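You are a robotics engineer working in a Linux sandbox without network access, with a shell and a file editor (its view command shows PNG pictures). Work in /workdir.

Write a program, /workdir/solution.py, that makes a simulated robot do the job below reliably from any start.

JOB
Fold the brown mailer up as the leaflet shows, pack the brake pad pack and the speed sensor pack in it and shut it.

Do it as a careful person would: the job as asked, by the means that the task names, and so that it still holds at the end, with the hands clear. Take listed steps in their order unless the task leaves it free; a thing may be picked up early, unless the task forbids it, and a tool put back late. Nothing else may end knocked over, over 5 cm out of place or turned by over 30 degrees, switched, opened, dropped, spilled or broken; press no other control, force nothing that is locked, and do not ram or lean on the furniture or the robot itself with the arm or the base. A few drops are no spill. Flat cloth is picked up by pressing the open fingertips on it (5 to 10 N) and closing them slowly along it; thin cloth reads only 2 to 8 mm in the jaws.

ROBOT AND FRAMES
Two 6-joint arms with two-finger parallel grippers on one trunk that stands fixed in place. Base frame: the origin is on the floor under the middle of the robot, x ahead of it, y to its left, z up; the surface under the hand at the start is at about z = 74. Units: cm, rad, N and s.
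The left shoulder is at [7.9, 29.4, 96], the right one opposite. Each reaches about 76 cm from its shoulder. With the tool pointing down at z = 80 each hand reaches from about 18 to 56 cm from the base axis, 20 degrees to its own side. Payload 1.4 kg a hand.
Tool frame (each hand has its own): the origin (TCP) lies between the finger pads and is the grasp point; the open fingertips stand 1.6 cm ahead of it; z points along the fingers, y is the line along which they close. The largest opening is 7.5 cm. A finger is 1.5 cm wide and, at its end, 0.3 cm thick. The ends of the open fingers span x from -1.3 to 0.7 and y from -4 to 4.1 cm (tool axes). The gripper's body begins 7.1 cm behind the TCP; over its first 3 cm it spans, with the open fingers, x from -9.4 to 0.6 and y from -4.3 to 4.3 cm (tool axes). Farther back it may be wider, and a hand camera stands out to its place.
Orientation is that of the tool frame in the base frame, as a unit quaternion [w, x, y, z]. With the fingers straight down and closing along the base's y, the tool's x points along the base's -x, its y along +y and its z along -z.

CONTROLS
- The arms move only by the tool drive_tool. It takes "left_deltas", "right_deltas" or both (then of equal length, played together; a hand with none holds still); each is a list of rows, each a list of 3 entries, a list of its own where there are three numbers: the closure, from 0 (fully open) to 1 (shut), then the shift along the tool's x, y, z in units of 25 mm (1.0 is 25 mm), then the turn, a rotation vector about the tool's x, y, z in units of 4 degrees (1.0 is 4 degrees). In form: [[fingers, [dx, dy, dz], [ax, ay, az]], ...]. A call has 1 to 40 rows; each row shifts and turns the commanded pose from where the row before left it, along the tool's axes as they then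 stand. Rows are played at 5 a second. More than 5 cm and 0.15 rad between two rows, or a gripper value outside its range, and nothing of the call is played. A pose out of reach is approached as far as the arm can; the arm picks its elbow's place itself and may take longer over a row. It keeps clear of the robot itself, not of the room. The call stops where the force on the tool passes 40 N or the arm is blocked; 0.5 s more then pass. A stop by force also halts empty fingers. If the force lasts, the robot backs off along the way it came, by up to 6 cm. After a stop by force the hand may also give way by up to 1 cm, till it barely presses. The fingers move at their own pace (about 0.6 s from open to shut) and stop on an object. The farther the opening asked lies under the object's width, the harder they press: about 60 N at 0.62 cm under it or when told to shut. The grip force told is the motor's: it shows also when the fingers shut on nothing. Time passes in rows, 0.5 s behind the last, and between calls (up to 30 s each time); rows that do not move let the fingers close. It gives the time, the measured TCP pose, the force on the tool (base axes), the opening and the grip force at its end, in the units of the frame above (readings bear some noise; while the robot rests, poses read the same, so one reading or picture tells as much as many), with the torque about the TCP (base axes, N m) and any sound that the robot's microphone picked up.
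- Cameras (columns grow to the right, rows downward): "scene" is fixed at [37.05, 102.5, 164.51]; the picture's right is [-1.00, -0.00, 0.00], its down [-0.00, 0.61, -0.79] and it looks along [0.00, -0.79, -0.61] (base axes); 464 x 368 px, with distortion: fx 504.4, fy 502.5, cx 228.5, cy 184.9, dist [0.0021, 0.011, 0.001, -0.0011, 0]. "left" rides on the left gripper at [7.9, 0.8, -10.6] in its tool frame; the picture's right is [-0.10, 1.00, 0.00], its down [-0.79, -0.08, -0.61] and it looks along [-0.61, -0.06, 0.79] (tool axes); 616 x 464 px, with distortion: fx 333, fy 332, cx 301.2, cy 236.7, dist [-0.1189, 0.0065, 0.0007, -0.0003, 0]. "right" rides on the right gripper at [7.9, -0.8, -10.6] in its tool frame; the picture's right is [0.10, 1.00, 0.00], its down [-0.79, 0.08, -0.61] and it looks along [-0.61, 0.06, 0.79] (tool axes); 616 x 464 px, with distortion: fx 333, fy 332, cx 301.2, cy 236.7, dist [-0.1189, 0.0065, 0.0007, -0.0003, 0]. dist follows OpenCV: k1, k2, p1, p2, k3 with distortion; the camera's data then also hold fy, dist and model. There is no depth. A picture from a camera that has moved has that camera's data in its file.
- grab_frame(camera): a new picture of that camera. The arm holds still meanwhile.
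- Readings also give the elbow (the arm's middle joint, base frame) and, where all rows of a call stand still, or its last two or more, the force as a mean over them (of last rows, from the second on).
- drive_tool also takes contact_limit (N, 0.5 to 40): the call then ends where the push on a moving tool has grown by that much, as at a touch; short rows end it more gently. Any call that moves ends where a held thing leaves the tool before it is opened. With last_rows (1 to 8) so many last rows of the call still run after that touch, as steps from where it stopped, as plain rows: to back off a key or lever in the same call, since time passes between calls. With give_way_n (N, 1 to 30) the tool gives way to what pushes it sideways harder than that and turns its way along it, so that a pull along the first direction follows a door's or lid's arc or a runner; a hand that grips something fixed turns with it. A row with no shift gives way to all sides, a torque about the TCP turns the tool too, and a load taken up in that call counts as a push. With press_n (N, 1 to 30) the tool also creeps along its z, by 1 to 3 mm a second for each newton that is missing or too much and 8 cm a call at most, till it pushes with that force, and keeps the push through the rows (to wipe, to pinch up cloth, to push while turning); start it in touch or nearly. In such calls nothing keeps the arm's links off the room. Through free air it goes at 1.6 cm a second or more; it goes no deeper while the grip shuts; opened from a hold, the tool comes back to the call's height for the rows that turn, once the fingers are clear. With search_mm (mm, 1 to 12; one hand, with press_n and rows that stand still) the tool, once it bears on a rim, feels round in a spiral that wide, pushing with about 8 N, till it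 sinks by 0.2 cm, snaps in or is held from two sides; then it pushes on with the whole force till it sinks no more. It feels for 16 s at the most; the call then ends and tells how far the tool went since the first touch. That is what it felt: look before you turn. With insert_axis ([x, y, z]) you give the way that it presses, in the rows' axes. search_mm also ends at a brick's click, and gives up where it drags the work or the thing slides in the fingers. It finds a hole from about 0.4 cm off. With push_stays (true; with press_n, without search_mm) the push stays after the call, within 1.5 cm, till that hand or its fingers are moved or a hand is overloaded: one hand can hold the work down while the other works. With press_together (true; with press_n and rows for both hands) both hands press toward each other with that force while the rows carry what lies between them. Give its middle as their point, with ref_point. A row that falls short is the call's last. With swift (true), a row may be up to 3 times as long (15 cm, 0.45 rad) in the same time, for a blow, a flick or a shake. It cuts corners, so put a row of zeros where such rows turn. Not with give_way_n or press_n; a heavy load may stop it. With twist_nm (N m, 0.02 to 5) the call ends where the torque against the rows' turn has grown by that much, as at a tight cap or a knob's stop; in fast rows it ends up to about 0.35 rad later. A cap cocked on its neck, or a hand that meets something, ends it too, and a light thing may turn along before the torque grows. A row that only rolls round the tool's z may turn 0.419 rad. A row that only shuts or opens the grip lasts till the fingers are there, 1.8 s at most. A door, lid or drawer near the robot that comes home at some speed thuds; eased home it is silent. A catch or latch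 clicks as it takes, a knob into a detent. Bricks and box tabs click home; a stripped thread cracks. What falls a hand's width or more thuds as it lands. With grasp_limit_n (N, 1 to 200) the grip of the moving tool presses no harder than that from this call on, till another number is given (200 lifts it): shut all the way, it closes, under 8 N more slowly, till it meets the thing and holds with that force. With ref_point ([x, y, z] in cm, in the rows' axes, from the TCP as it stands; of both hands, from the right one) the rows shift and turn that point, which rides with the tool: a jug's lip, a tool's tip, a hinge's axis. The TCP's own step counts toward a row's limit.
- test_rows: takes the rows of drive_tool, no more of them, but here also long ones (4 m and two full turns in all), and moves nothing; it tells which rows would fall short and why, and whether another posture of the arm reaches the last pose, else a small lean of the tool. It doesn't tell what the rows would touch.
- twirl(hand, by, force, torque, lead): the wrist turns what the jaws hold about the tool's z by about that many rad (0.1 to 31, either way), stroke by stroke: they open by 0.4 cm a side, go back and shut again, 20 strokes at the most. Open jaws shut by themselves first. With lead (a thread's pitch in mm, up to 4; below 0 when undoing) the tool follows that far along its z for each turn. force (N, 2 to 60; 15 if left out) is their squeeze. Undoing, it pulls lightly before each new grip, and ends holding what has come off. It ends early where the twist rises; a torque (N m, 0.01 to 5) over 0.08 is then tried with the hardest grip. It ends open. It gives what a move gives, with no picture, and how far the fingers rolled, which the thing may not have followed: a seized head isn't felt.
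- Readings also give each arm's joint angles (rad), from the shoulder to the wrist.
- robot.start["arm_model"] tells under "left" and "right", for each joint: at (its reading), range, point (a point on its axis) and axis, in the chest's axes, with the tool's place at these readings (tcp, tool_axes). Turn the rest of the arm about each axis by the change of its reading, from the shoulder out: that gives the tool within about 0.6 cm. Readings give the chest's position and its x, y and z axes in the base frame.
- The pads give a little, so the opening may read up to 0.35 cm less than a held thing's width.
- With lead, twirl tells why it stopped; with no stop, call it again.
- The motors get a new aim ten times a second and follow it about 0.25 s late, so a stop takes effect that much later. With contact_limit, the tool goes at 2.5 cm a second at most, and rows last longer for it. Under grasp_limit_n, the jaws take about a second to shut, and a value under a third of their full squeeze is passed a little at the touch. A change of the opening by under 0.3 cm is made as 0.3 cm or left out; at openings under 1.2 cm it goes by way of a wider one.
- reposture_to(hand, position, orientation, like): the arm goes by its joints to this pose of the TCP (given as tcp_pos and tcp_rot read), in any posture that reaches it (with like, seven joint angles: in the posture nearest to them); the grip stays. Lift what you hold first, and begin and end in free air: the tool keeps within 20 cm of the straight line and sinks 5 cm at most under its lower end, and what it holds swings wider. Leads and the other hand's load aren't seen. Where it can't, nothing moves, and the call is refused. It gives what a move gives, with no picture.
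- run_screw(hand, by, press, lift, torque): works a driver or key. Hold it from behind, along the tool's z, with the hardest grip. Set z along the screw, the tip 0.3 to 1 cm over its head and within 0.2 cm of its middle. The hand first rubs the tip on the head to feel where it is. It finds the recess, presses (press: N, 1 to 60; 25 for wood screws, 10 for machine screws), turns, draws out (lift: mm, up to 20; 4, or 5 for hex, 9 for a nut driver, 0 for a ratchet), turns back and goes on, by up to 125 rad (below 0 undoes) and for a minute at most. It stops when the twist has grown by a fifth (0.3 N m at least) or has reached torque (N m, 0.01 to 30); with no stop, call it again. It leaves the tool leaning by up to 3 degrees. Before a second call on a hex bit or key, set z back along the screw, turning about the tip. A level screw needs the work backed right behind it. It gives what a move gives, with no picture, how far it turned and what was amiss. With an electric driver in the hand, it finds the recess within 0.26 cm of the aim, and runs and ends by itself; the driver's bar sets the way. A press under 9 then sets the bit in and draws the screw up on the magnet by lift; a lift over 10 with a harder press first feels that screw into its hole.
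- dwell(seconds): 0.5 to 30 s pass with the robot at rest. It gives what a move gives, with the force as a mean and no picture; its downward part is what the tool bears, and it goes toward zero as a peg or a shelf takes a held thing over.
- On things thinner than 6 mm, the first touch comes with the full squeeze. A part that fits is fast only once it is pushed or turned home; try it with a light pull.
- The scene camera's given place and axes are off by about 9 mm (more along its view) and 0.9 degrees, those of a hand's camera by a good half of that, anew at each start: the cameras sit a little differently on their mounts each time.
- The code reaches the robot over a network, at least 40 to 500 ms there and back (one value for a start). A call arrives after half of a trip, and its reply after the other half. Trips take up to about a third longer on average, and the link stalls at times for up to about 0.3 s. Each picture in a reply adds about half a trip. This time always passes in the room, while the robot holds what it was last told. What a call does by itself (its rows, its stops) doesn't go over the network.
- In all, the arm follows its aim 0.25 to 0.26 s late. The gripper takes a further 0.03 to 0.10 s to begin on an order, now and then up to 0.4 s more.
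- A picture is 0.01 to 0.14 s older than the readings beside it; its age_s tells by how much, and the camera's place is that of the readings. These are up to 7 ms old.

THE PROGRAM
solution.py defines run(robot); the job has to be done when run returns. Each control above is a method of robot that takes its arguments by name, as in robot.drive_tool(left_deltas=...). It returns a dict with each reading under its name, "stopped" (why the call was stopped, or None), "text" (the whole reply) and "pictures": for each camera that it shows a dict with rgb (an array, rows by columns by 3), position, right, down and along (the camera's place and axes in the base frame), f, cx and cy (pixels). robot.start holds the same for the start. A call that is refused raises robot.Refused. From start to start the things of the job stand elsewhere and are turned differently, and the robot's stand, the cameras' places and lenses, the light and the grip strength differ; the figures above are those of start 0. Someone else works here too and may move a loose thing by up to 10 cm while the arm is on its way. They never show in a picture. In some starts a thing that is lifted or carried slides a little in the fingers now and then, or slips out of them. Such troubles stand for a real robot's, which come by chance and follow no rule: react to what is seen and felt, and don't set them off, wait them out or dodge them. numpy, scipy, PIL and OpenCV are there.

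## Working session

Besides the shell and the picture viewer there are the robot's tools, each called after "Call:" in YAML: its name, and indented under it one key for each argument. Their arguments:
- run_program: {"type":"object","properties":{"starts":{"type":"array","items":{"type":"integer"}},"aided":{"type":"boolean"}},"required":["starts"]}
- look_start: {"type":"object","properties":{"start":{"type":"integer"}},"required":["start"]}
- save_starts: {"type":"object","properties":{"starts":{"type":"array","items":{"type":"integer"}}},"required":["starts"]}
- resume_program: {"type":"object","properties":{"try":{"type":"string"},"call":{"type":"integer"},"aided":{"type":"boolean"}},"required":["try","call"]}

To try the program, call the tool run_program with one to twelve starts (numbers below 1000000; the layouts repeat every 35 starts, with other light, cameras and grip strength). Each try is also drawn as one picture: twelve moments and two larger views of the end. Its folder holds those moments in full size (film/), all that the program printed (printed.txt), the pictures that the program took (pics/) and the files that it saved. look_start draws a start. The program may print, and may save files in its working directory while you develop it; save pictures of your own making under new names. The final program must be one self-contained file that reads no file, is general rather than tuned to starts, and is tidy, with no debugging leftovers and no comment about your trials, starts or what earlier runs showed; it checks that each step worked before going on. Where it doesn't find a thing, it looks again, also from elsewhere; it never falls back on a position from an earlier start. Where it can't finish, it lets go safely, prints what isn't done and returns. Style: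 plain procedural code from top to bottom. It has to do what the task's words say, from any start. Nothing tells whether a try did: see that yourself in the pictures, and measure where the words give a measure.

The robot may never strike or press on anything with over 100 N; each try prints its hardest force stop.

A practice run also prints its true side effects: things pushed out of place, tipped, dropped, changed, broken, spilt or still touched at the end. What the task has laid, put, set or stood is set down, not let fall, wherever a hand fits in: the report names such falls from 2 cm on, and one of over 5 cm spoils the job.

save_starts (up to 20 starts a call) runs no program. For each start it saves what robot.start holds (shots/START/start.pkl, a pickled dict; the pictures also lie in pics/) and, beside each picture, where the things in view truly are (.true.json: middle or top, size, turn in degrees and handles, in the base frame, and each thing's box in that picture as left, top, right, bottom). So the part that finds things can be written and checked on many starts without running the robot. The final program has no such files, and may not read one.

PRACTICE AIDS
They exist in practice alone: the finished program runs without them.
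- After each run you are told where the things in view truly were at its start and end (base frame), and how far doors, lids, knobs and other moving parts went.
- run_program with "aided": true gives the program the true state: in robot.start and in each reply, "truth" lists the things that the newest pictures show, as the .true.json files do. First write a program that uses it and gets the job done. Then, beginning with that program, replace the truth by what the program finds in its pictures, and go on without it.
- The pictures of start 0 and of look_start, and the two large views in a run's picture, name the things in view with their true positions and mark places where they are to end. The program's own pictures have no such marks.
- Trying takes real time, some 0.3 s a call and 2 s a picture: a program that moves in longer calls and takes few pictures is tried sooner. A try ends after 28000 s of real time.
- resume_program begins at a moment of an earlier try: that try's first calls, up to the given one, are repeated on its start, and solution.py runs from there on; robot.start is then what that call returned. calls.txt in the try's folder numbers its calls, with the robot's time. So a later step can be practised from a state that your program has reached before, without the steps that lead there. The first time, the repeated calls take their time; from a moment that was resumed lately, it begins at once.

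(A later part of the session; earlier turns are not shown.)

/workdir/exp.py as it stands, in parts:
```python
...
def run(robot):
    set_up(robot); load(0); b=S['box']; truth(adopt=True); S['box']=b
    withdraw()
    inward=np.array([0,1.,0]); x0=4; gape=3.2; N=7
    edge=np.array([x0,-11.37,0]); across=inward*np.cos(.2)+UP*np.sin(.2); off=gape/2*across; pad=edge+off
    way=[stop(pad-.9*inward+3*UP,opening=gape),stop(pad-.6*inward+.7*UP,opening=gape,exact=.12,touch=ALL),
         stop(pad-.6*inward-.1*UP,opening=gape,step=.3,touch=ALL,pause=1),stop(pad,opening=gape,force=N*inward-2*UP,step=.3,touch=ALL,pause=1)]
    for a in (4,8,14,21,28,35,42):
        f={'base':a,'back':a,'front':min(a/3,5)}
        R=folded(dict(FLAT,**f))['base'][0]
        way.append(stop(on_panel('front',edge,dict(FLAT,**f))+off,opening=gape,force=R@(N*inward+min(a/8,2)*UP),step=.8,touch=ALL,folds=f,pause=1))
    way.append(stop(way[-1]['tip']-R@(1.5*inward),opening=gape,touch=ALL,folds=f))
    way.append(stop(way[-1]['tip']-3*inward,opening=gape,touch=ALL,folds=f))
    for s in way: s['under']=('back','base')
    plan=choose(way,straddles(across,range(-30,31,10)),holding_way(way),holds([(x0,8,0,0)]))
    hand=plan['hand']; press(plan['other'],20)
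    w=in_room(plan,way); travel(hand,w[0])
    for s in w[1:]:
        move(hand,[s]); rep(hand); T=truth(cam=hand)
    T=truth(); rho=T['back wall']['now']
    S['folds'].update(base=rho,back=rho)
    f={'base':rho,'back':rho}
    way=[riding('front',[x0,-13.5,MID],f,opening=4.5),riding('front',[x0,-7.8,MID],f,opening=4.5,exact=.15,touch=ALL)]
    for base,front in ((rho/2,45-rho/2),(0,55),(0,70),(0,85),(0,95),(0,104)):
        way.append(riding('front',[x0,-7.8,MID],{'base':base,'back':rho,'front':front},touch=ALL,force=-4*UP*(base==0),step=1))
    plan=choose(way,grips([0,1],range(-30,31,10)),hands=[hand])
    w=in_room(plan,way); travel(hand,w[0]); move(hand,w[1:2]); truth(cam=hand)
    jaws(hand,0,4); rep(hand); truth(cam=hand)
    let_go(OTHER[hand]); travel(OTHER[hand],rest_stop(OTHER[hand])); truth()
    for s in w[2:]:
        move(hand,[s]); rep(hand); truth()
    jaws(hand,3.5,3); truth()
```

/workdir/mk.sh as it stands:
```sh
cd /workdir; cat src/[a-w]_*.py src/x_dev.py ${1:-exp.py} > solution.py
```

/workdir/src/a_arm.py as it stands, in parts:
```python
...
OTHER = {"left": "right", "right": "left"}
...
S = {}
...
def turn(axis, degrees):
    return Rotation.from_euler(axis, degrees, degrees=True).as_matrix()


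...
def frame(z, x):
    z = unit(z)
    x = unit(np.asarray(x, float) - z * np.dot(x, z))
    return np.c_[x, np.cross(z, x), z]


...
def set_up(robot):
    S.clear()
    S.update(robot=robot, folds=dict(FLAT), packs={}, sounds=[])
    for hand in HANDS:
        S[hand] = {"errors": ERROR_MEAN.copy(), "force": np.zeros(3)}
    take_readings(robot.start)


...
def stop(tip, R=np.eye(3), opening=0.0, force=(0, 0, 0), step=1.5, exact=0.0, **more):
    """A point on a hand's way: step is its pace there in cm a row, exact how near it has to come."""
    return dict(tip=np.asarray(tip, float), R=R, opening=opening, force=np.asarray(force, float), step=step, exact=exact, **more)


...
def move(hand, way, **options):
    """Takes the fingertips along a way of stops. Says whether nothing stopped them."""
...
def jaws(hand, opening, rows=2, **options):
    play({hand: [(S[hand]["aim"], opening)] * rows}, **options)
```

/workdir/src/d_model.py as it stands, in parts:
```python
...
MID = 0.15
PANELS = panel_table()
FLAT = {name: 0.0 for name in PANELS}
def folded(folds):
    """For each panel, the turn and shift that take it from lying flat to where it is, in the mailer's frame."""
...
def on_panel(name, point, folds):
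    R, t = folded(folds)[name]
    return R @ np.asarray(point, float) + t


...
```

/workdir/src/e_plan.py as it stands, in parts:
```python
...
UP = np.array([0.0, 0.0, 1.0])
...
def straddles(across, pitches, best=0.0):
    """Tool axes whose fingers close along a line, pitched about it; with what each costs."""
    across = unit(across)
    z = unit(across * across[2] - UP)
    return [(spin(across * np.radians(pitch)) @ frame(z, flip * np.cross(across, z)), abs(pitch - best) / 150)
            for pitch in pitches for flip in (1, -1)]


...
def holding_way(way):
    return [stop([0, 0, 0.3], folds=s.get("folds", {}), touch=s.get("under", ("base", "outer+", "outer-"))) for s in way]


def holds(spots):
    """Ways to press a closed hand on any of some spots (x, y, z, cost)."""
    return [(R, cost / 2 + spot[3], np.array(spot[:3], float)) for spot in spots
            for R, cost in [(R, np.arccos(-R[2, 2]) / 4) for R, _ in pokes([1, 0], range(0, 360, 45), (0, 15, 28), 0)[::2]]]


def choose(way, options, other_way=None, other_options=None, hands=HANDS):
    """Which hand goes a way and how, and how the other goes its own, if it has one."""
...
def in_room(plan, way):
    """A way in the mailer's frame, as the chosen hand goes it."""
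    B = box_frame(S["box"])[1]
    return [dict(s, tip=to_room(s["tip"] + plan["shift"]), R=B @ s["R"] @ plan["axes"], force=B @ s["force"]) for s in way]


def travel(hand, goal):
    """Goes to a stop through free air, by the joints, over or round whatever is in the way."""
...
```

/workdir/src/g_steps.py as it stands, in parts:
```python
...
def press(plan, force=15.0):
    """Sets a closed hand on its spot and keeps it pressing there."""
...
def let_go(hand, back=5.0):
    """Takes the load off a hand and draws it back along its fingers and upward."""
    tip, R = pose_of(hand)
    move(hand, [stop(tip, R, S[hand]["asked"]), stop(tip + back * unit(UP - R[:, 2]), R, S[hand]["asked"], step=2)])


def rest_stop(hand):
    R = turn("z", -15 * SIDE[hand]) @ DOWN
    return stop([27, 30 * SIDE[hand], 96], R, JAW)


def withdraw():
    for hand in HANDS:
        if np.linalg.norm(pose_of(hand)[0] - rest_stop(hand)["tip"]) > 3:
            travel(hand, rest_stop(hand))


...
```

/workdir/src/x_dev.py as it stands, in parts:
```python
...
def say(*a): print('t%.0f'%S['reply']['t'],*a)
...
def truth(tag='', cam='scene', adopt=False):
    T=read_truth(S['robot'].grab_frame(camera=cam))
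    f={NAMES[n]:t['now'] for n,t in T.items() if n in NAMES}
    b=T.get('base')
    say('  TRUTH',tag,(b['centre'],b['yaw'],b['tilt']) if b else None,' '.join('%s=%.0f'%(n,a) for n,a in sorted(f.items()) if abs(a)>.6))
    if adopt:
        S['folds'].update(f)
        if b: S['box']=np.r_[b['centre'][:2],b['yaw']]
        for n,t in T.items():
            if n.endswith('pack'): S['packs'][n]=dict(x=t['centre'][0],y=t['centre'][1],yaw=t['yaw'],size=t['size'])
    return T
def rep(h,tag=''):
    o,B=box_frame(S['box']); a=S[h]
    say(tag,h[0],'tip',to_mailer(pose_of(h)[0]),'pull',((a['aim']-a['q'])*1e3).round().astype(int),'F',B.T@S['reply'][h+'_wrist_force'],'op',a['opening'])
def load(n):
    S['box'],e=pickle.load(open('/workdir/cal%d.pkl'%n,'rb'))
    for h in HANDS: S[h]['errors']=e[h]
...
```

Call:
run_program:
  starts: [0]
  aided: true

```text
start 0: the program crashed; ended at 40 s after 42 calls; force stops 0; side effects: mailer back is still touched; picture: runs/021_start0/film.png
truly, at the start (base frame, cm): brown mailer middle [40.3, 8.5, 74.1], turned 168.0 degrees; brake pad pack middle [36.1, 30.3, 74.8], turned 172.0 degrees; brown mailer inside top [40.3, 8.1, 74.3], turned 168.0 degrees; speed sensor pack middle [41.0, -34.0, 74.8], turned -33.0 degrees; brown mailer lid middle [36.9, -8.1, 74.1], turned to -0.0 degrees (shut 90.0, open 0.0); brown mailer right lid wing middle [26.8, -6.1, 74.1], turned to 0.0 degrees (shut 90.0, open 0.0); brown mailer tuck flap middle [35.3, -16.0, 74.1], turned to -0.0 degrees (shut 90.0, open 0.0); brown mailer back wall middle [38.6, 0.1, 74.1], turned to -0.0 degrees (shut 90.0, open 0.0); brown mailer right front ear middle [30.8, 19.0, 74.1], turned to -0.0 degrees (shut 90.0, open 0.0);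 brown mailer right back ear middle [27.4, 2.5, 74.1], turned to 0.0 degrees (shut 90.0, open 0.0); brown mailer front wall middle [42.1, 16.8, 74.1], turned to 0.0 degrees (shut 90.0, open 0.0); brown mailer left lid wing middle [47.0, -10.3, 74.1], turned to 0.0 degrees (shut 90.0, open 0.0); brown mailer right outer wall middle [28.3, 10.9, 74.1], turned to -0.0 degrees (shut 90.0, open 0.0); brown mailer right wall top middle [25.2, 11.6, 74.1], turned to -0.0 degrees (shut 90.0, open 0.0); brown mailer right inner wall middle [22.1, 12.2, 74.1], turned to 0.0 degrees (shut 90.0, open 0.0); brown mailer left back ear middle [49.9, -2.1, 74.1], turned to 0.0 degrees (shut 90.0, open 0.0)
truly, at the end (base frame, cm): brown mailer middle [40.4, 8.5, 74.2], turned 168.0 degrees; brake pad pack middle [36.1, 30.3, 74.8], turned 172.0 degrees; brown mailer inside top [40.3, 8.1, 74.3], turned 168.0 degrees; speed sensor pack middle [41.0, -34.0, 74.8], turned -33.0 degrees; brown mailer back wall middle [38.6, 0.1, 74.1], turned to 0.4 degrees (shut 90.0, open 0.0); brown mailer right back ear middle [27.4, 2.6, 74.2], turned to 0.2 degrees (shut 90.0, open 0.0); brown mailer lid middle [36.9, -8.1, 74.2], turned to 0.0 degrees (shut 90.0, open 0.0); brown mailer right lid wing middle [26.8, -6.1, 74.2], turned to 0.2 degrees (shut 90.0, open 0.0); brown mailer right outer wall middle [28.4, 11.0, 74.2], turned to 0.1 degrees (shut 90.0, open 0.0); brown mailer right wall top middle [25.2, 11.6, 74.2], turned to -0.0 degrees (shut 90.0, open 0.0); brown mailer front wall middle [42.1, 16.8, 74.2], turned to -0.2 degrees (shut 90.0, open 0.0); brown mailer left back ear middle [49.9, -2.1, 74.2], turned to 0.0 degrees (shut 90.0, open 0.0); brown mailer right front ear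 middle [30.8, 19.0, 74.2], turned to -0.0 degrees (shut 90.0, open 0.0); brown mailer right inner wall middle [22.1, 12.3, 74.2], turned to -0.0 degrees (shut 90.0, open 0.0); brown mailer left lid wing middle [47.0, -10.3, 74.2], turned to 0.0 degrees (shut 90.0, open 0.0); brown mailer tuck flap middle [35.3, -16.0, 74.2], turned to -0.0 degrees (shut 90.0, open 0.0)
truly, parts that move: brown mailer lid turns from 90 (shut) to 0 (open) degrees: -0 at the start, -0 to -0 on the way, 0 at the end; brown mailer right lid wing turns from 90 (shut) to 0 (open) degrees: 0 at the start, 0 to 0.2 on the way, 0.2 at the end; brown mailer tuck flap turns from 90 (shut) to 0 (open) degrees: -0 at the start, -0 to -0 on the way, -0 at the end; brown mailer back wall turns from 90 (shut) to 0 (open) degrees: -0 at the start, -0 to 13.5 on the way, 0.4 at the end; brown mailer right front ear turns from 90 (shut) to 0 (open) degrees: -0 at the start, -0 to -0 on the way, -0 at the end; brown mailer right back ear turns from 90 (shut) to 0 (open) degrees: 0 at the start, 0 to 0.2 on the way, 0.2 at the end; brown mailer front wall turns from 90 (shut) to 0 (open) degrees: 0 at the start, -0.2 to 5.4 on the way, -0.2 at the end; brown mailer left lid wing turns from 90 (shut) to 0 (open) degrees: 0 at the start, 0 to 0 on the way, 0 at the end
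t0   TRUTH  ([40.3, 8.5, 74.1], 168.0, 0) 
t4 plan left 1.00 tilt11 az90 x[1. 0. 0.] | other [4. 8. 0.] tilt15 az-135 x[ 1.  -0.3 -0.1]
t24  l tip [  3.9  -10.36   1.14] pull [  8  20  15 -19 -16 -18] F [0.2  1.06 2.9 ] op 3.16
t24   TRUTH  ([40.3, 8.5, 74.2], 168.0, 0) 
t26  l tip [  4.01 -10.45   0.23] pull [ -2  24  10 -22  17  17] F [-0.53  0.1   3.1 ] op 3.16
t26   TRUTH  ([40.3, 8.5, 74.2], 168.0, 0) 
t27  l tip [ 3.98 -9.55  0.24] pull [-33   6  -2   9 -89  47] F [-1.53 -6.82  0.6 ] op 3.19
t27   TRUTH  ([40.3, 8.5, 74.2], 168.0, 0) 
t28  l tip [ 3.99 -9.38  1.74] pull [-19 -32 -14  12 -96  20] F [-0.1  -3.69 -4.7 ] op 3.19
t28   TRUTH  ([40.3, 8.5, 74.6], 168.0, 5) back=4 front=1
t30  l tip [ 4.07 -9.27  2.93] pull [-25 -36 -16  12 -89  25] F [-0.29 -4.84 -5.7 ] op 3.19
t30   TRUTH  ([40.3, 8.4, 74.9], 168.0, 8) back=8 front=3 outer+=1
t31  l tip [ 4.02 -8.96  4.8 ] pull [-35 -39 -13  10 -98  47] F [ 0.94 -6.95 -5.  ] op 3.22
t31   TRUTH  ([40.3, 8.3, 75.5], 168.0, 13) back=14 front=5 outer+=2
t32  l tip [ 4.19 -5.44  7.19] pull [ -2 -31 -20  20 -17  20] F [ 0.17 -0.88 -4.1 ] op 3.16
t32   TRUTH  ([40.4, 8.5, 74.2], 168.0, 0) 
t34  l tip [ 4.17 -4.83  8.91] pull [ -4 -30 -28  25  18  -5] F [ 0.71  0.03 -5.1 ] op 3.16
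t34   TRUTH  ([40.4, 8.5, 74.2], 168.0, 0) 
t36  l tip [ 4.08 -3.33 10.57] pull [-10 -30 -23  24  21  21] F [-0.11 -1.55 -3.8 ] op 3.16
t36   TRUTH  ([40.4, 8.5, 74.2], 168.0, 0) 
t37  l tip [ 4.17 -2.23 11.89] pull [ -8 -25 -33  31  19  16] F [ 1.17 -1.3  -5.9 ] op 3.16
t37   TRUTH  ([40.4, 8.5, 74.2], 168.0, 0) 
t39  l tip [ 3.73 -6.1  12.97] pull [  8 -37 -14  29  24 -22] F [ 0.14  0.33 -4.6 ] op 3.16
t39   TRUTH  ([40.4, 8.5, 74.2], 168.0, 0) 
t40  l tip [ 4.   -9.5  12.97] pull [  4 -30   9  27  14 -19] F [-10.15   0.89  -0.6 ] op 3.16
t40   TRUTH  ([40.4, 8.5, 74.2], 168.0, 0) 
t40   TRUTH  ([40.4, 8.5, 74.2], 168.0, 0) 
Traceback (most recent call last):
  File "solution.py", line 820, in run
    plan=choose(way,grips([0,1],range(-30,31,10)),hands=[hand])
  File "solution.py", line 642, in choose
    raise Hitch("the hands find no room for this")
<run_path>.Hitch: the hands find no room for this
```

```bash
cd /workdir; sed -i 's/gape=3.2; N=7/gape=3.2; N=12/; s/for a in (4,8,14,21,28,35,42)/for a in (4,8,13,17,21,28,35,42)/; s/min(a\/3,5)/min(a\/2,7)/' exp.py; sed -i "s/b\['tilt'\]) if b else None,' '.join('%s=%.0f'/b['tilt']) if b else None,' '.join('%s=%.1f'/" src/x_dev.py; sh mk.sh
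```

```text
(no output)
```

Call:
run_program:
  starts: [0]
  aided: true

```text
start 0: the program crashed; ended at 41 s after 43 calls; force stops 0; side effects: mailer back is still touched; picture: runs/022_start0/film.png
truly, at the start (base frame, cm): brown mailer middle [40.3, 8.5, 74.1], turned 168.0 degrees; brake pad pack middle [36.1, 30.3, 74.8], turned 172.0 degrees; brown mailer inside top [40.3, 8.1, 74.3], turned 168.0 degrees; speed sensor pack middle [41.0, -34.0, 74.8], turned -33.0 degrees; brown mailer lid middle [36.9, -8.1, 74.1], turned to -0.0 degrees (shut 90.0, open 0.0); brown mailer right lid wing middle [26.8, -6.1, 74.1], turned to 0.0 degrees (shut 90.0, open 0.0); brown mailer tuck flap middle [35.3, -16.0, 74.1], turned to -0.0 degrees (shut 90.0, open 0.0); brown mailer back wall middle [38.6, 0.1, 74.1], turned to -0.0 degrees (shut 90.0, open 0.0); brown mailer right front ear middle [30.8, 19.0, 74.1], turned to -0.0 degrees (shut 90.0, open 0.0); brown mailer right back ear middle [27.4, 2.5, 74.1], turned to 0.0 degrees (shut 90.0, open 0.0); brown mailer front wall middle [42.1, 16.8, 74.1], turned to 0.0 degrees (shut 90.0, open 0.0); brown mailer left lid wing middle [47.0, -10.3, 74.1], turned to 0.0 degrees (shut 90.0, open 0.0); brown mailer right outer wall middle [28.3, 10.9, 74.1], turned to -0.0 degrees (shut 90.0, open 0.0); brown mailer right wall top middle [25.2, 11.6, 74.1], turned to -0.0 degrees (shut 90.0, open 0.0); brown mailer right inner wall middle [22.1, 12.2, 74.1], turned to 0.0 degrees (shut 90.0, open 0.0); brown mailer left back ear middle [49.9, -2.1, 74.1], turned to 0.0 degrees (shut 90.0, open 0.0)
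truly, at the end (base frame, cm): brown mailer middle [40.3, 8.4, 75.1], turned 168.0 degrees; brake pad pack middle [36.1, 30.3, 74.8], turned 172.0 degrees; brown mailer inside top [40.3, 8.0, 75.2], turned 168.0 degrees; speed sensor pack middle [41.0, -34.0, 74.8], turned -33.0 degrees; brown mailer back wall middle [38.6, 0.1, 74.1], turned to 9.8 degrees (shut 90.0, open 0.0); brown mailer right back ear middle [27.4, 2.5, 74.2], turned to 0.2 degrees (shut 90.0, open 0.0); brown mailer lid middle [36.9, -8.1, 74.2], turned to 0.1 degrees (shut 90.0, open 0.0); brown mailer right lid wing middle [26.8, -6.1, 74.2], turned to 0.3 degrees (shut 90.0, open 0.0); brown mailer right outer wall middle [28.3, 10.8, 75.2], turned to 2.1 degrees (shut 90.0, open 0.0); brown mailer front wall middle [42.0, 16.6, 76.6], turned to 0.3 degrees (shut 90.0, open 0.0); brown mailer right wall top middle [25.2, 11.5, 75.3], turned to -0.0 degrees (shut 90.0, open 0.0); brown mailer right front ear middle [30.8, 18.8, 76.5], turned to 0.0 degrees (shut 90.0, open 0.0); brown mailer left back ear middle [49.9, -2.1, 74.1], turned to 0.0 degrees (shut 90.0, open 0.0); brown mailer right inner wall middle [22.1, 12.1, 75.4], turned to -0.0 degrees (shut 90.0, open 0.0); brown mailer left lid wing middle [47.0, -10.3, 74.2], turned to 0.0 degrees (shut 90.0, open 0.0); brown mailer tuck flap middle [35.3, -16.0, 74.2], turned to -0.0 degrees (shut 90.0, open 0.0)
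truly, parts that move: brown mailer lid turns from 90 (shut) to 0 (open) degrees: -0 at the start, -0 to 0.1 on the way, 0.1 at the end; brown mailer right lid wing turns from 90 (shut) to 0 (open) degrees: 0 at the start, 0 to 0.3 on the way, 0.3 at the end; brown mailer tuck flap turns from 90 (shut) to 0 (open) degrees: -0 at the start, -0 to -0 on the way, -0 at the end; brown mailer back wall turns from 90 (shut) to 0 (open) degrees: -0 at the start, -0 to 41.8 on the way, 9.8 at the end; brown mailer right front ear turns from 90 (shut) to 0 (open) degrees: -0 at the start, -0 to -0 on the way, 0 at the end; brown mailer right back ear turns from 90 (shut) to 0 (open) degrees: 0 at the start, 0 to 0.2 on the way, 0.2 at the end; brown mailer front wall turns from 90 (shut) to 0 (open) degrees: 0 at the start, -0.1 to 8.7 on the way, 0.3 at the end; brown mailer left lid wing turns from 90 (shut) to 0 (open) degrees: 0 at the start, 0 to 0 on the way, 0 at the end
[  1  26   8 -25  -8 -18] F [0.67 0.23 3.3 ] op 3.16
t25   TRUTH  ([40.3, 8.5, 74.2], 168.0, 0) 
t27  l tip [ 4.12 -9.42  0.35] pull [ -57   22  -20  -24 -198   66] F [  8.34 -11.53   2.9 ] op 3.25
t27   TRUTH  ([40.3, 8.5, 74.2], 168.0, 0) 
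t28  l tip [ 4.17 -9.22  1.68] pull [ -51  -36  -15    5 -171   27] F [  1.44 -11.13  -5.  ] op 3.25
t28   TRUTH  ([40.3, 8.4, 74.6], 168.0, 4) back=4.2 front=1.3
t29  l tip [ 4.18 -9.04  3.04] pull [ -47  -36  -13    1 -170   58] F [ 0.77 -9.22 -5.  ] op 3.22
t29   TRUTH  ([40.3, 8.4, 74.9], 168.0, 8) back=8.0 front=3.3 outer+=1.2
t31  l tip [ 4.06 -8.65  4.87] pull [ -53  -29  -15    1 -168   64] F [  0.75 -11.77  -4.1 ] op 3.25
t31   TRUTH  ([40.3, 8.3, 75.4], 168.0, 13) back=13.0 front=6.8 outer+=2.1
t32  l tip [ 4.12 -8.32  5.98] pull [ -53  -28  -16   -3 -168   62] F [  1.27 -12.38  -3.5 ] op 3.25
t32   TRUTH  ([40.3, 8.2, 75.8], 168.0, 17) back=16.9 front=8.3 outer+=2.6
t33  l tip [ 4.13 -7.75  7.2 ] pull [ -49  -19  -17   -8 -165   57] F [  0.42 -11.63  -2.8 ] op 3.25
t33   TRUTH  ([40.3, 8.1, 76.2], 168.0, 21) back=21.2 front=8.5 outer+=3.1
t34  l tip [ 4.14 -6.95  8.91] pull [ -48  -12  -23   -9 -154   54] F [  0.19 -10.96  -1.5 ] op 3.22
t34   TRUTH  ([40.2, 7.8, 76.8], 168.0, 27) back=27.4 front=8.7 outer+=3.8
t36  l tip [ 4.12 -5.8  10.61] pull [ -46   -4  -24  -14 -137   55] F [-0.24 -9.82  0.  ] op 3.22
t36   TRUTH  ([40.2, 7.5, 77.3], 168.0, 34) back=34.2 front=8.7 outer+=4.4
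t37  l tip [ 4.19 -4.35 12.24] pull [ -39   -1  -16  -31 -121   49] F [ 1.1  -9.36  1.  ] op 3.22
t37   TRUTH  ([40.1, 7.0, 77.9], 168.0, 42) back=41.8 front=8.7 outer+=4.9
t39  l tip [ 4.01 -6.2  13.09] pull [  8 -29 -25  28  14 -21] F [-1.6   0.91 -3.7 ] op 3.16
t39   TRUTH  ([40.3, 8.4, 75.1], 168.0, 10) back=9.8 outer+=2.1
t40  l tip [ 3.99 -9.33 13.24] pull [  2 -29 -19  22 -19 -21] F [-2.78  0.68 -3.2 ] op 3.16
t40   TRUTH  ([40.3, 8.4, 75.1], 168.0, 10) back=9.8 outer+=2.1
t40   TRUTH  ([40.3, 8.4, 75.1], 168.0, 10) back=9.8 outer+=2.1
Traceback (most recent call last):
  File "solution.py", line 820, in run
    plan=choose(way,grips([0,1],range(-30,31,10)),hands=[hand])
  File "solution.py", line 642, in choose
    raise Hitch("the hands find no room for this")
<run_path>.Hitch: the hands find no room for this
```

```bash
cd /workdir; python3 - <<'E'
s=open('exp.py').read()
s=s.replace("for a in (4,8,13,17,21,28,35,42):","for k,a in enumerate((4,8,13,17,21,28,35,42,49,56,50,44,38,32,26)):")
s=s.replace("'front':min(a/2,7)}","'front':min(a/2,8.5) if k<10 else (a-40)/2}")
s=s.replace("min(a/8,2)*UP","(min(a/8,2) if k<10 else (a-40)/8)*UP")
s=s.replace("for s in w[1:]:\n        move(hand,[s]); rep(hand); T=truth(cam=hand)","for k,s in enumerate(w[1:]):\n        move(hand,[s])\n        if k>8: T=truth(cam=hand)")
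s=s.replace("move(hand,[s]); rep(hand); truth()","move(hand,[s]); truth()")
open('exp.py','w').write(s)
E
sh mk.sh
```

```text
(no output)
```

Call:
run_program:
  starts: [0]
  aided: true

```text
start 0: the program ran to its end; ended at 77 s after 72 calls; force stops 0; side effects: mailer front is still touched; picture: runs/023_start0/film.png
truly, at the start (base frame, cm): brown mailer middle [40.3, 8.5, 74.1], turned 168.0 degrees; brake pad pack middle [36.1, 30.3, 74.8], turned 172.0 degrees; brown mailer inside top [40.3, 8.1, 74.3], turned 168.0 degrees; speed sensor pack middle [41.0, -34.0, 74.8], turned -33.0 degrees; brown mailer lid middle [36.9, -8.1, 74.1], turned to -0.0 degrees (shut 90.0, open 0.0); brown mailer right lid wing middle [26.8, -6.1, 74.1], turned to 0.0 degrees (shut 90.0, open 0.0); brown mailer tuck flap middle [35.3, -16.0, 74.1], turned to -0.0 degrees (shut 90.0, open 0.0); brown mailer back wall middle [38.6, 0.1, 74.1], turned to -0.0 degrees (shut 90.0, open 0.0); brown mailer right front ear middle [30.8, 19.0, 74.1], turned to -0.0 degrees (shut 90.0, open 0.0); brown mailer right back ear middle [27.4, 2.5, 74.1], turned to 0.0 degrees (shut 90.0, open 0.0); brown mailer front wall middle [42.1, 16.8, 74.1], turned to 0.0 degrees (shut 90.0, open 0.0); brown mailer left lid wing middle [47.0, -10.3, 74.1], turned to 0.0 degrees (shut 90.0, open 0.0); brown mailer right outer wall middle [28.3, 10.9, 74.1], turned to -0.0 degrees (shut 90.0, open 0.0); brown mailer right wall top middle [25.2, 11.6, 74.1], turned to -0.0 degrees (shut 90.0, open 0.0); brown mailer right inner wall middle [22.1, 12.2, 74.1], turned to 0.0 degrees (shut 90.0, open 0.0); brown mailer left back ear middle [49.9, -2.1, 74.1], turned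 to 0.0 degrees (shut 90.0, open 0.0)
truly, at the end (base frame, cm): brown mailer middle [39.7, 5.8, 74.3], turned 168.0 degrees; brake pad pack middle [36.1, 30.3, 74.8], turned 172.0 degrees; brown mailer inside top [39.6, 5.4, 74.4], turned 168.0 degrees; speed sensor pack middle [41.0, -34.0, 74.8], turned -33.0 degrees; brown mailer front wall middle [41.2, 12.8, 76.9], turned to 58.3 degrees (shut 90.0, open 0.0); brown mailer right front ear middle [29.9, 15.1, 76.8], turned to 0.0 degrees (shut 90.0, open 0.0); brown mailer right outer wall middle [27.7, 8.3, 74.3], turned to 0.3 degrees (shut 90.0, open 0.0); brown mailer right wall top middle [24.6, 9.0, 74.3], turned to -0.0 degrees (shut 90.0, open 0.0); brown mailer right inner wall middle [21.4, 9.7, 74.3], turned to -0.0 degrees (shut 90.0, open 0.0); brown mailer left front ear middle [52.4, 10.3, 76.8], turned to -0.0 degrees (shut 90.0, open 0.0); brown mailer back wall middle [38.0, -2.4, 75.1], turned to 19.6 degrees (shut 90.0, open 0.0); brown mailer right back ear middle [26.8, 0.1, 75.0], turned to 0.3 degrees (shut 90.0, open 0.0); brown mailer left outer wall middle [51.7, 3.3, 74.3], turned to 0.5 degrees (shut 90.0, open 0.0); brown mailer left wall top middle [54.9, 2.6, 74.3], turned to -0.0 degrees (shut 90.0, open 0.0); brown mailer left back ear middle [49.2, -4.7, 75.0], turned to 0.1 degrees (shut 90.0, open 0.0); brown mailer tuck flap middle [34.7, -17.7, 80.1], turned to -0.0 degrees (shut 90.0, open 0.0)
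truly, parts that move: brown mailer lid turns from 90 (shut) to 0 (open) degrees: -0 at the start, -0.1 to 0.2 on the way, -0.1 at the end; brown mailer right lid wing turns from 90 (shut) to 0 (open) degrees: 0 at the start, 0 to 0.4 on the way, 0.4 at the end; brown mailer tuck flap turns from 90 (shut) to 0 (open) degrees: -0 at the start, -0 to -0 on the way, -0 at the end; brown mailer back wall turns from 90 (shut) to 0 (open) degrees: -0 at the start, -0 to 53.1 on the way, 19.6 at the end; brown mailer right front ear turns from 90 (shut) to 0 (open) degrees: -0 at the start, -0 to -0 on the way, 0 at the end; brown mailer right back ear turns from 90 (shut) to 0 (open) degrees: 0 at the start, -0.5 to 0.3 on the way, 0.3 at the end; brown mailer front wall turns from 90 (shut) to 0 (open) degrees: 0 at the start, -0.1 to 102 on the way, 58.3 at the end; brown mailer left lid wing turns from 90 (shut) to 0 (open) degrees: 0 at the start, 0 to 0.1 on the way, 0.1 at the end
t0   TRUTH  ([40.3, 8.5, 74.1], 168.0, 0) 
t4 plan left 1.00 tilt11 az90 x[1. 0. 0.] | other [4. 8. 0.] tilt15 az-90 x[ 0.9 -0.5  0.1]
t34   TRUTH  ([40.1, 7.4, 77.4], 168.0, 35) back=35.0 front=9.0 outer+=4.2
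t35   TRUTH  ([40.1, 7.0, 77.9], 168.0, 42) back=41.9 front=9.0 outer+=4.7
t37   TRUTH  ([40.0, 6.6, 78.3], 168.0, 48) back=47.8 front=9.0 outer+=4.8
t38   TRUTH  ([39.9, 6.2, 78.7], 168.0, 53) back=53.1 front=13.3 outer+=4.6
t40   TRUTH  ([40.0, 6.6, 78.4], 168.0, 48) back=48.1 front=9.4 outer+=4.7
t41   TRUTH  ([40.1, 7.1, 77.8], 168.0, 40) back=40.3 front=6.5 outer+=4.3
t43   TRUTH  ([40.1, 7.4, 77.4], 168.0, 35) back=34.8 front=5.0 outer+=4.2
t44   TRUTH  ([40.3, 8.1, 76.0], 168.0, 20) back=19.5 front=0.8 outer+=3.5
t46   TRUTH  ([40.3, 8.1, 76.0], 168.0, 20) back=19.5 front=0.8 outer+=3.5
t48   TRUTH  ([40.3, 8.1, 76.0], 168.0, 20) back=19.5 front=0.8 outer+=3.5
t49   TRUTH  ([40.3, 8.1, 76.0], 168.0, 20) back=19.5 front=0.8 outer+=3.5
t49   TRUTH  ([40.3, 8.1, 76.0], 168.0, 20) back=19.5 front=0.8 outer+=3.5
t49 plan left 0.78 tilt90 az100 x[1.  0.2 0. ] 
t57   TRUTH  ([40.3, 8.1, 76.0], 168.0, 20) back=19.5 front=0.8 outer+=3.5
t59  l tip [ 4.1  -7.04  4.66] pull [  9 -33  11  27  15 -16] F [-5.81 -1.53 -0.1 ] op 0.19
t59   TRUTH  ([40.3, 8.1, 76.1], 168.0, 20) back=19.7 outer+=3.4
t66   TRUTH  ([40.3, 8.1, 76.1], 168.0, 20) back=19.4 outer+=1.0 outer-=1.0
t68   TRUTH  ([40.1, 7.5, 75.8], 169.0, 17) back=20.0 front=23.6 outer+=0.9 outer-=1.0
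t69   TRUTH  ([40.2, 7.8, 74.3], 168.0, 1) back=20.0 front=51.8 outer+=0.7 outer-=0.7
t71   TRUTH  ([40.1, 7.9, 74.1], 168.0, 0) back=20.0 front=68.0
t72   TRUTH  ([40.1, 7.7, 74.2], 168.0, 0) back=20.0 front=82.7
t74   TRUTH  ([40.2, 7.8, 74.1], 168.0, 0) back=20.0 front=93.0
t75   TRUTH  ([40.3, 7.8, 74.2], 168.0, 0) back=20.0 front=102.0
t76   TRUTH  ([39.7, 5.8, 74.3], 168.0, 2) back=19.6 front=58.3
```

```bash
cd /workdir; tail -5 runs/023_start0/calls.txt | cut -c1-200; ls runs/023_start0 runs/023_start0/film
```

```text
68 73.8 s grab_frame
69 74.9 s drive_tool
70 75.0 s grab_frame
71 76.5 s drive_tool
72 76.7 s grab_frame
runs/023_start0:
calls.txt
film
film.png
pics
printed.txt
solution.py

runs/023_start0/film:
00_0s.png
01_9s.png
02_20s.png
03_31s.png
04_43s.png
05_50s.png
06_55s.png
07_66s.png
08_70s.png
09_72s.png
10_75s.png
11_77s.png
```

View /workdir/runs/023_start0/film.png

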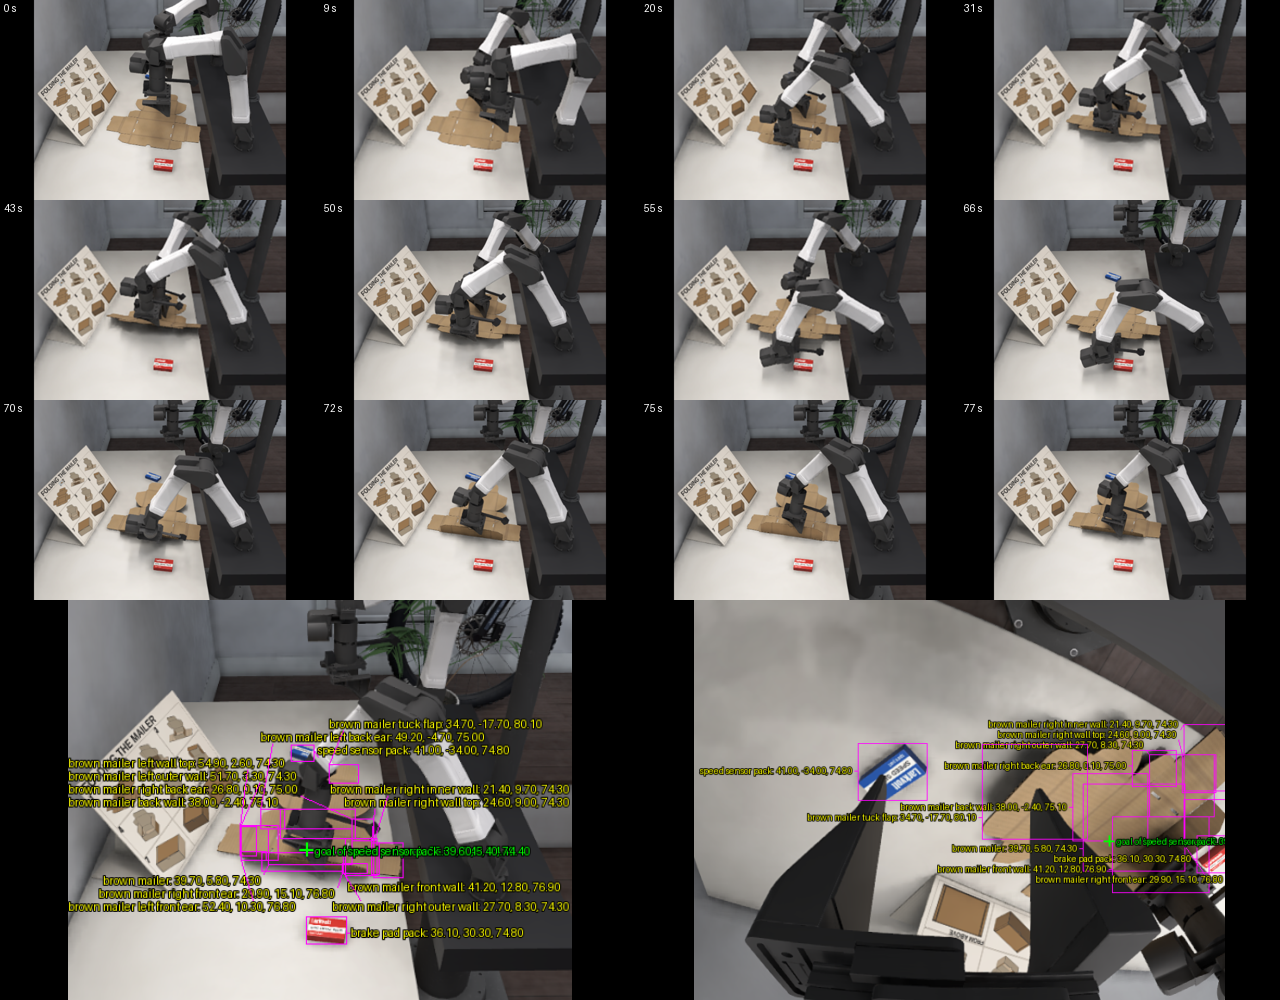

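```bash
cd /workdir; cat >> src/x_dev.py <<'E'
class Counted:
    def __init__(s,robot,n=0): s.r=robot; s.n=n; s.start=robot.start; s.Refused=robot.Refused
    def __getattr__(s,name):
        def call(**k):
            s.n+=1
            return getattr(s.r,name)(**k)
        return call
def mark(tag):
    say('MARK',tag,'call',S['robot'].n)
    pickle.dump({k:v for k,v in S.items() if k not in('robot','reply','fit')},open('state_%d.pkl'%S['robot'].n,'wb'))
def resume(robot,run,call):
    import glob
    S.clear(); S.update(pickle.load(open(glob.glob('/workdir/runs/%03d_*/state_%d.pkl'%(run,call))[0],'rb')))
    S['robot']=Counted(robot,call); S['reply']=dict(robot.start)
def begin(robot,n):
    set_up(Counted(robot)); load(n); b=S['box']; truth(adopt=True); S['box']=b
E
cat > src/f_new.py <<'E'


ALL = tuple(PANELS)


def grips(inward, pitches, best=0.0):
    """Tool axes, in a flat panel's frame, that take it by its faces; with what each costs."""
    z = np.r_[inward, 0.0]
    return [(turn("z", p) @ frame(z, flip * np.cross(UP, z)), abs(p - best) / 150) for p in pitches for flip in (1, -1)]


def riding(name, point, folds, **more):
    """A stop that rides on a panel."""
    R, t = folded(dict(S["folds"], **folds))[name]
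    return stop(R @ np.asarray(point, float) + t, R, folds=folds, **more)
E
cat > exp.py <<'E'
def run(robot):
    begin(robot,0)
    withdraw()
    inward=np.array([0,1.,0]); x0=4; gape=3.2; N=12
    edge=np.array([x0,-11.37,0]); across=inward*np.cos(.2)+UP*np.sin(.2); off=gape/2*across; pad=edge+off
    way=[stop(pad-.9*inward+3*UP,opening=gape),stop(pad-.6*inward+.7*UP,opening=gape,exact=.12,touch=ALL),
         stop(pad-.6*inward-.1*UP,opening=gape,step=.3,touch=ALL,pause=1),stop(pad,opening=gape,force=N*inward-2*UP,step=.3,touch=ALL,pause=1)]
    for a,n,m in ((4,N,.5),(8,N,1),(13,N,1.6),(17,N,2),(21,N,2),(28,N,2),(35,N,2),(42,N,2),(48,N,2),(35,N/2,1),(24,0,0)):
        f={'base':a,'back':a,'front':m*4.3}
        R=folded(dict(FLAT,**f))['base'][0]
        way.append(stop(on_panel('front',edge,dict(FLAT,**f))+off,opening=gape,force=R@(n*inward+m*UP),step=.8,touch=ALL,folds=f))
    way.append(stop(way[-1]['tip']-2*inward+UP,opening=gape,touch=ALL,folds=f))
    for s in way: s['under']=('back','base')
    plan=choose(way,straddles(across,range(-30,31,10)),holding_way(way),holds([(x0,8,0,0)]))
    hand=plan['hand']; press(plan['other'],20)
    w=in_room(plan,way); travel(hand,w[0]); move(hand,w[1:])
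    T=truth(); rho=T['back wall']['now']
    S['folds'].update(base=rho,back=rho); mark('lifted')
    f={'base':rho,'back':rho}; G=[x0,-7.8,MID]
    way=[riding('front',[x0,-13.5,MID],dict(f,front=0),opening=4.5),riding('front',G,f,opening=4.5,exact=.15,touch=ALL)]
    def at(front,base=0,**k): return riding('front',G,{'base':base,'back':rho,'front':front},touch=ALL,force=-4*UP*(base==0),step=1,**k)
    way+=[at(45-rho/2,rho/2),at(55),at(80),at(102),at(140)]
    plan=choose(way,grips([0,1],range(-30,31,10)),hands=[hand])
    w=in_room(plan,way); travel(hand,w[0]); move(hand,w[1:2])
    jaws(hand,0,4)
    let_go(OTHER[hand]); travel(OTHER[hand],rest_stop(OTHER[hand]))
    move(hand,w[2:4]); mark('gripped')
    now=55
    for a,hold,back in ((102,0,66),(102,12,70),(120,0,82),(135,0,94),(145,0,100)):
        move(hand,in_room(plan,[at(x) for x in np.linspace(now,a,5)[1:]])); rep(hand)
        if hold: S['robot'].dwell(seconds=hold)
        truth('top')
        move(hand,in_room(plan,[at(x) for x in np.linspace(a,back,4)[1:]])); move(hand,in_room(plan,[dict(at(back),force=np.zeros(3))]))
        jaws(hand,4,3); T=truth('rest',adopt=True); now=T['front wall']['now']
        move(hand,in_room(plan,[dict(at(now,opening=4,exact=.1),force=np.zeros(3))])); now=truth('rest')['front wall']['now']
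        mark(a)
        jaws(hand,0,4)
E
sh mk.sh
```

```text
(no output)
```

Call:
run_program:
  starts: [0]
  aided: true

```text
start 0: the program crashed; ended at 36 s after 22 calls; force stops 0; side effects: mailer back is still touched; picture: runs/024_start0/film.png
truly, at the start (base frame, cm): brown mailer middle [40.3, 8.5, 74.1], turned 168.0 degrees; brake pad pack middle [36.1, 30.3, 74.8], turned 172.0 degrees; brown mailer inside top [40.3, 8.1, 74.3], turned 168.0 degrees; speed sensor pack middle [41.0, -34.0, 74.8], turned -33.0 degrees; brown mailer lid middle [36.9, -8.1, 74.1], turned to -0.0 degrees (shut 90.0, open 0.0); brown mailer right lid wing middle [26.8, -6.1, 74.1], turned to 0.0 degrees (shut 90.0, open 0.0); brown mailer tuck flap middle [35.3, -16.0, 74.1], turned to -0.0 degrees (shut 90.0, open 0.0); brown mailer back wall middle [38.6, 0.1, 74.1], turned to -0.0 degrees (shut 90.0, open 0.0); brown mailer right front ear middle [30.8, 19.0, 74.1], turned to -0.0 degrees (shut 90.0, open 0.0); brown mailer right back ear middle [27.4, 2.5, 74.1], turned to 0.0 degrees (shut 90.0, open 0.0); brown mailer front wall middle [42.1, 16.8, 74.1], turned to 0.0 degrees (shut 90.0, open 0.0); brown mailer left lid wing middle [47.0, -10.3, 74.1], turned to 0.0 degrees (shut 90.0, open 0.0); brown mailer right outer wall middle [28.3, 10.9, 74.1], turned to -0.0 degrees (shut 90.0, open 0.0); brown mailer right wall top middle [25.2, 11.6, 74.1], turned to -0.0 degrees (shut 90.0, open 0.0); brown mailer right inner wall middle [22.1, 12.2, 74.1], turned to 0.0 degrees (shut 90.0, open 0.0); brown mailer left back ear middle [49.9, -2.1, 74.1], turned to 0.0 degrees (shut 90.0, open 0.0)
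truly, at the end (base frame, cm): brown mailer middle [40.3, 8.3, 75.5], turned 168.0 degrees; brake pad pack middle [36.1, 30.3, 74.8], turned 172.0 degrees; brown mailer inside top [40.2, 7.9, 75.6], turned 168.0 degrees; speed sensor pack middle [41.0, -34.0, 74.8], turned -33.0 degrees; brown mailer back wall middle [38.6, 0.1, 74.1], turned to 14.4 degrees (shut 90.0, open 0.0); brown mailer right back ear middle [27.4, 2.5, 74.2], turned to 0.3 degrees (shut 90.0, open 0.0); brown mailer front wall middle [42.0, 16.3, 77.7], turned to 1.0 degrees (shut 90.0, open 0.0); brown mailer lid middle [36.9, -8.2, 74.2], turned to 0.1 degrees (shut 90.0, open 0.0); brown mailer right front ear middle [30.7, 18.6, 77.7], turned to 0.0 degrees (shut 90.0, open 0.0); brown mailer right lid wing middle [26.8, -6.1, 74.2], turned to 0.4 degrees (shut 90.0, open 0.0); brown mailer right outer wall middle [28.3, 10.7, 75.7], turned to 2.9 degrees (shut 90.0, open 0.0); brown mailer right wall top middle [25.2, 11.3, 75.8], turned to -0.0 degrees (shut 90.0, open 0.0); brown mailer left back ear middle [49.9, -2.1, 74.1], turned to 0.0 degrees (shut 90.0, open 0.0); brown mailer left lid wing middle [47.0, -10.3, 74.2], turned to 0.1 degrees (shut 90.0, open 0.0); brown mailer right inner wall middle [22.0, 11.9, 76.0], turned to -0.0 degrees (shut 90.0, open 0.0); brown mailer left front ear middle [53.2, 13.9, 77.7], turned to -0.0 degrees (shut 90.0, open 0.0)
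truly, parts that move: brown mailer lid turns from 90 (shut) to 0 (open) degrees: -0 at the start, -0 to 0.1 on the way, 0.1 at the end; brown mailer right lid wing turns from 90 (shut) to 0 (open) degrees: 0 at the start, 0 to 0.4 on the way, 0.4 at the end; brown mailer tuck flap turns from 90 (shut) to 0 (open) degrees: -0 at the start, -0 to -0 on the way, -0 at the end; brown mailer back wall turns from 90 (shut) to 0 (open) degrees: -0 at the start, -0 to 14.4 on the way, 14.4 at the end; brown mailer right front ear turns from 90 (shut) to 0 (open) degrees: -0 at the start, -0 to -0 on the way, 0 at the end; brown mailer right back ear turns from 90 (shut) to 0 (open) degrees: 0 at the start, 0 to 0.3 on the way, 0.3 at the end; brown mailer front wall turns from 90 (shut) to 0 (open) degrees: 0 at the start, -0.1 to 1 on the way, 1 at the end; brown mailer left lid wing turns from 90 (shut) to 0 (open) degrees: 0 at the start, 0 to 0.1 on the way, 0.1 at the end
t0   TRUTH  ([40.3, 8.5, 74.1], 168.0, 0) 
t4 plan left 1.00 tilt11 az90 x[1. 0. 0.] | other [4. 8. 0.] tilt15 az-90 x[ 0.9 -0.5  0.1]
t35   TRUTH  ([40.3, 8.3, 75.5], 168.0, 14) back=14.4 front=1.0 outer+=2.9
t35 MARK lifted call 22
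Traceback (most recent call last):
  File "solution.py", line 841, in run
    plan=choose(way,grips([0,1],range(-30,31,10)),hands=[hand])
  File "solution.py", line 642, in choose
    raise Hitch("the hands find no room for this")
<run_path>.Hitch: the hands find no room for this
```

```bash
cd /workdir; python3 - <<'E'
s=open('exp.py').read()
a=s.index("    begin(robot,0)"); b=s.index("    f={'base':rho")
open('exp_lift.py','w').write(s)
s=s[:a]+"    resume(robot,24,22); rho=S['folds']['back']; hand='left'; x0=4\n"+s[b:]
s=s.replace("""way=[riding('front',[x0,-13.5,MID],dict(f,front=0),opening=4.5),riding('front',G,f,opening=4.5,exact=.15,touch=ALL)]""",
"""R=turn('x',-35); mid=on_panel('front',[x0,-9.6,MID],S['folds']); way=[stop(mid-4*R[:,1],R,opening=5),stop(mid+1.8*R[:,1],R,opening=5,exact=.15,touch=ALL)]""")
s=s.replace("at(45-rho/2,rho/2)","at(40,4)")
open('exp.py','w').write(s)
E
sh mk.sh
```

```text
(no output)
```

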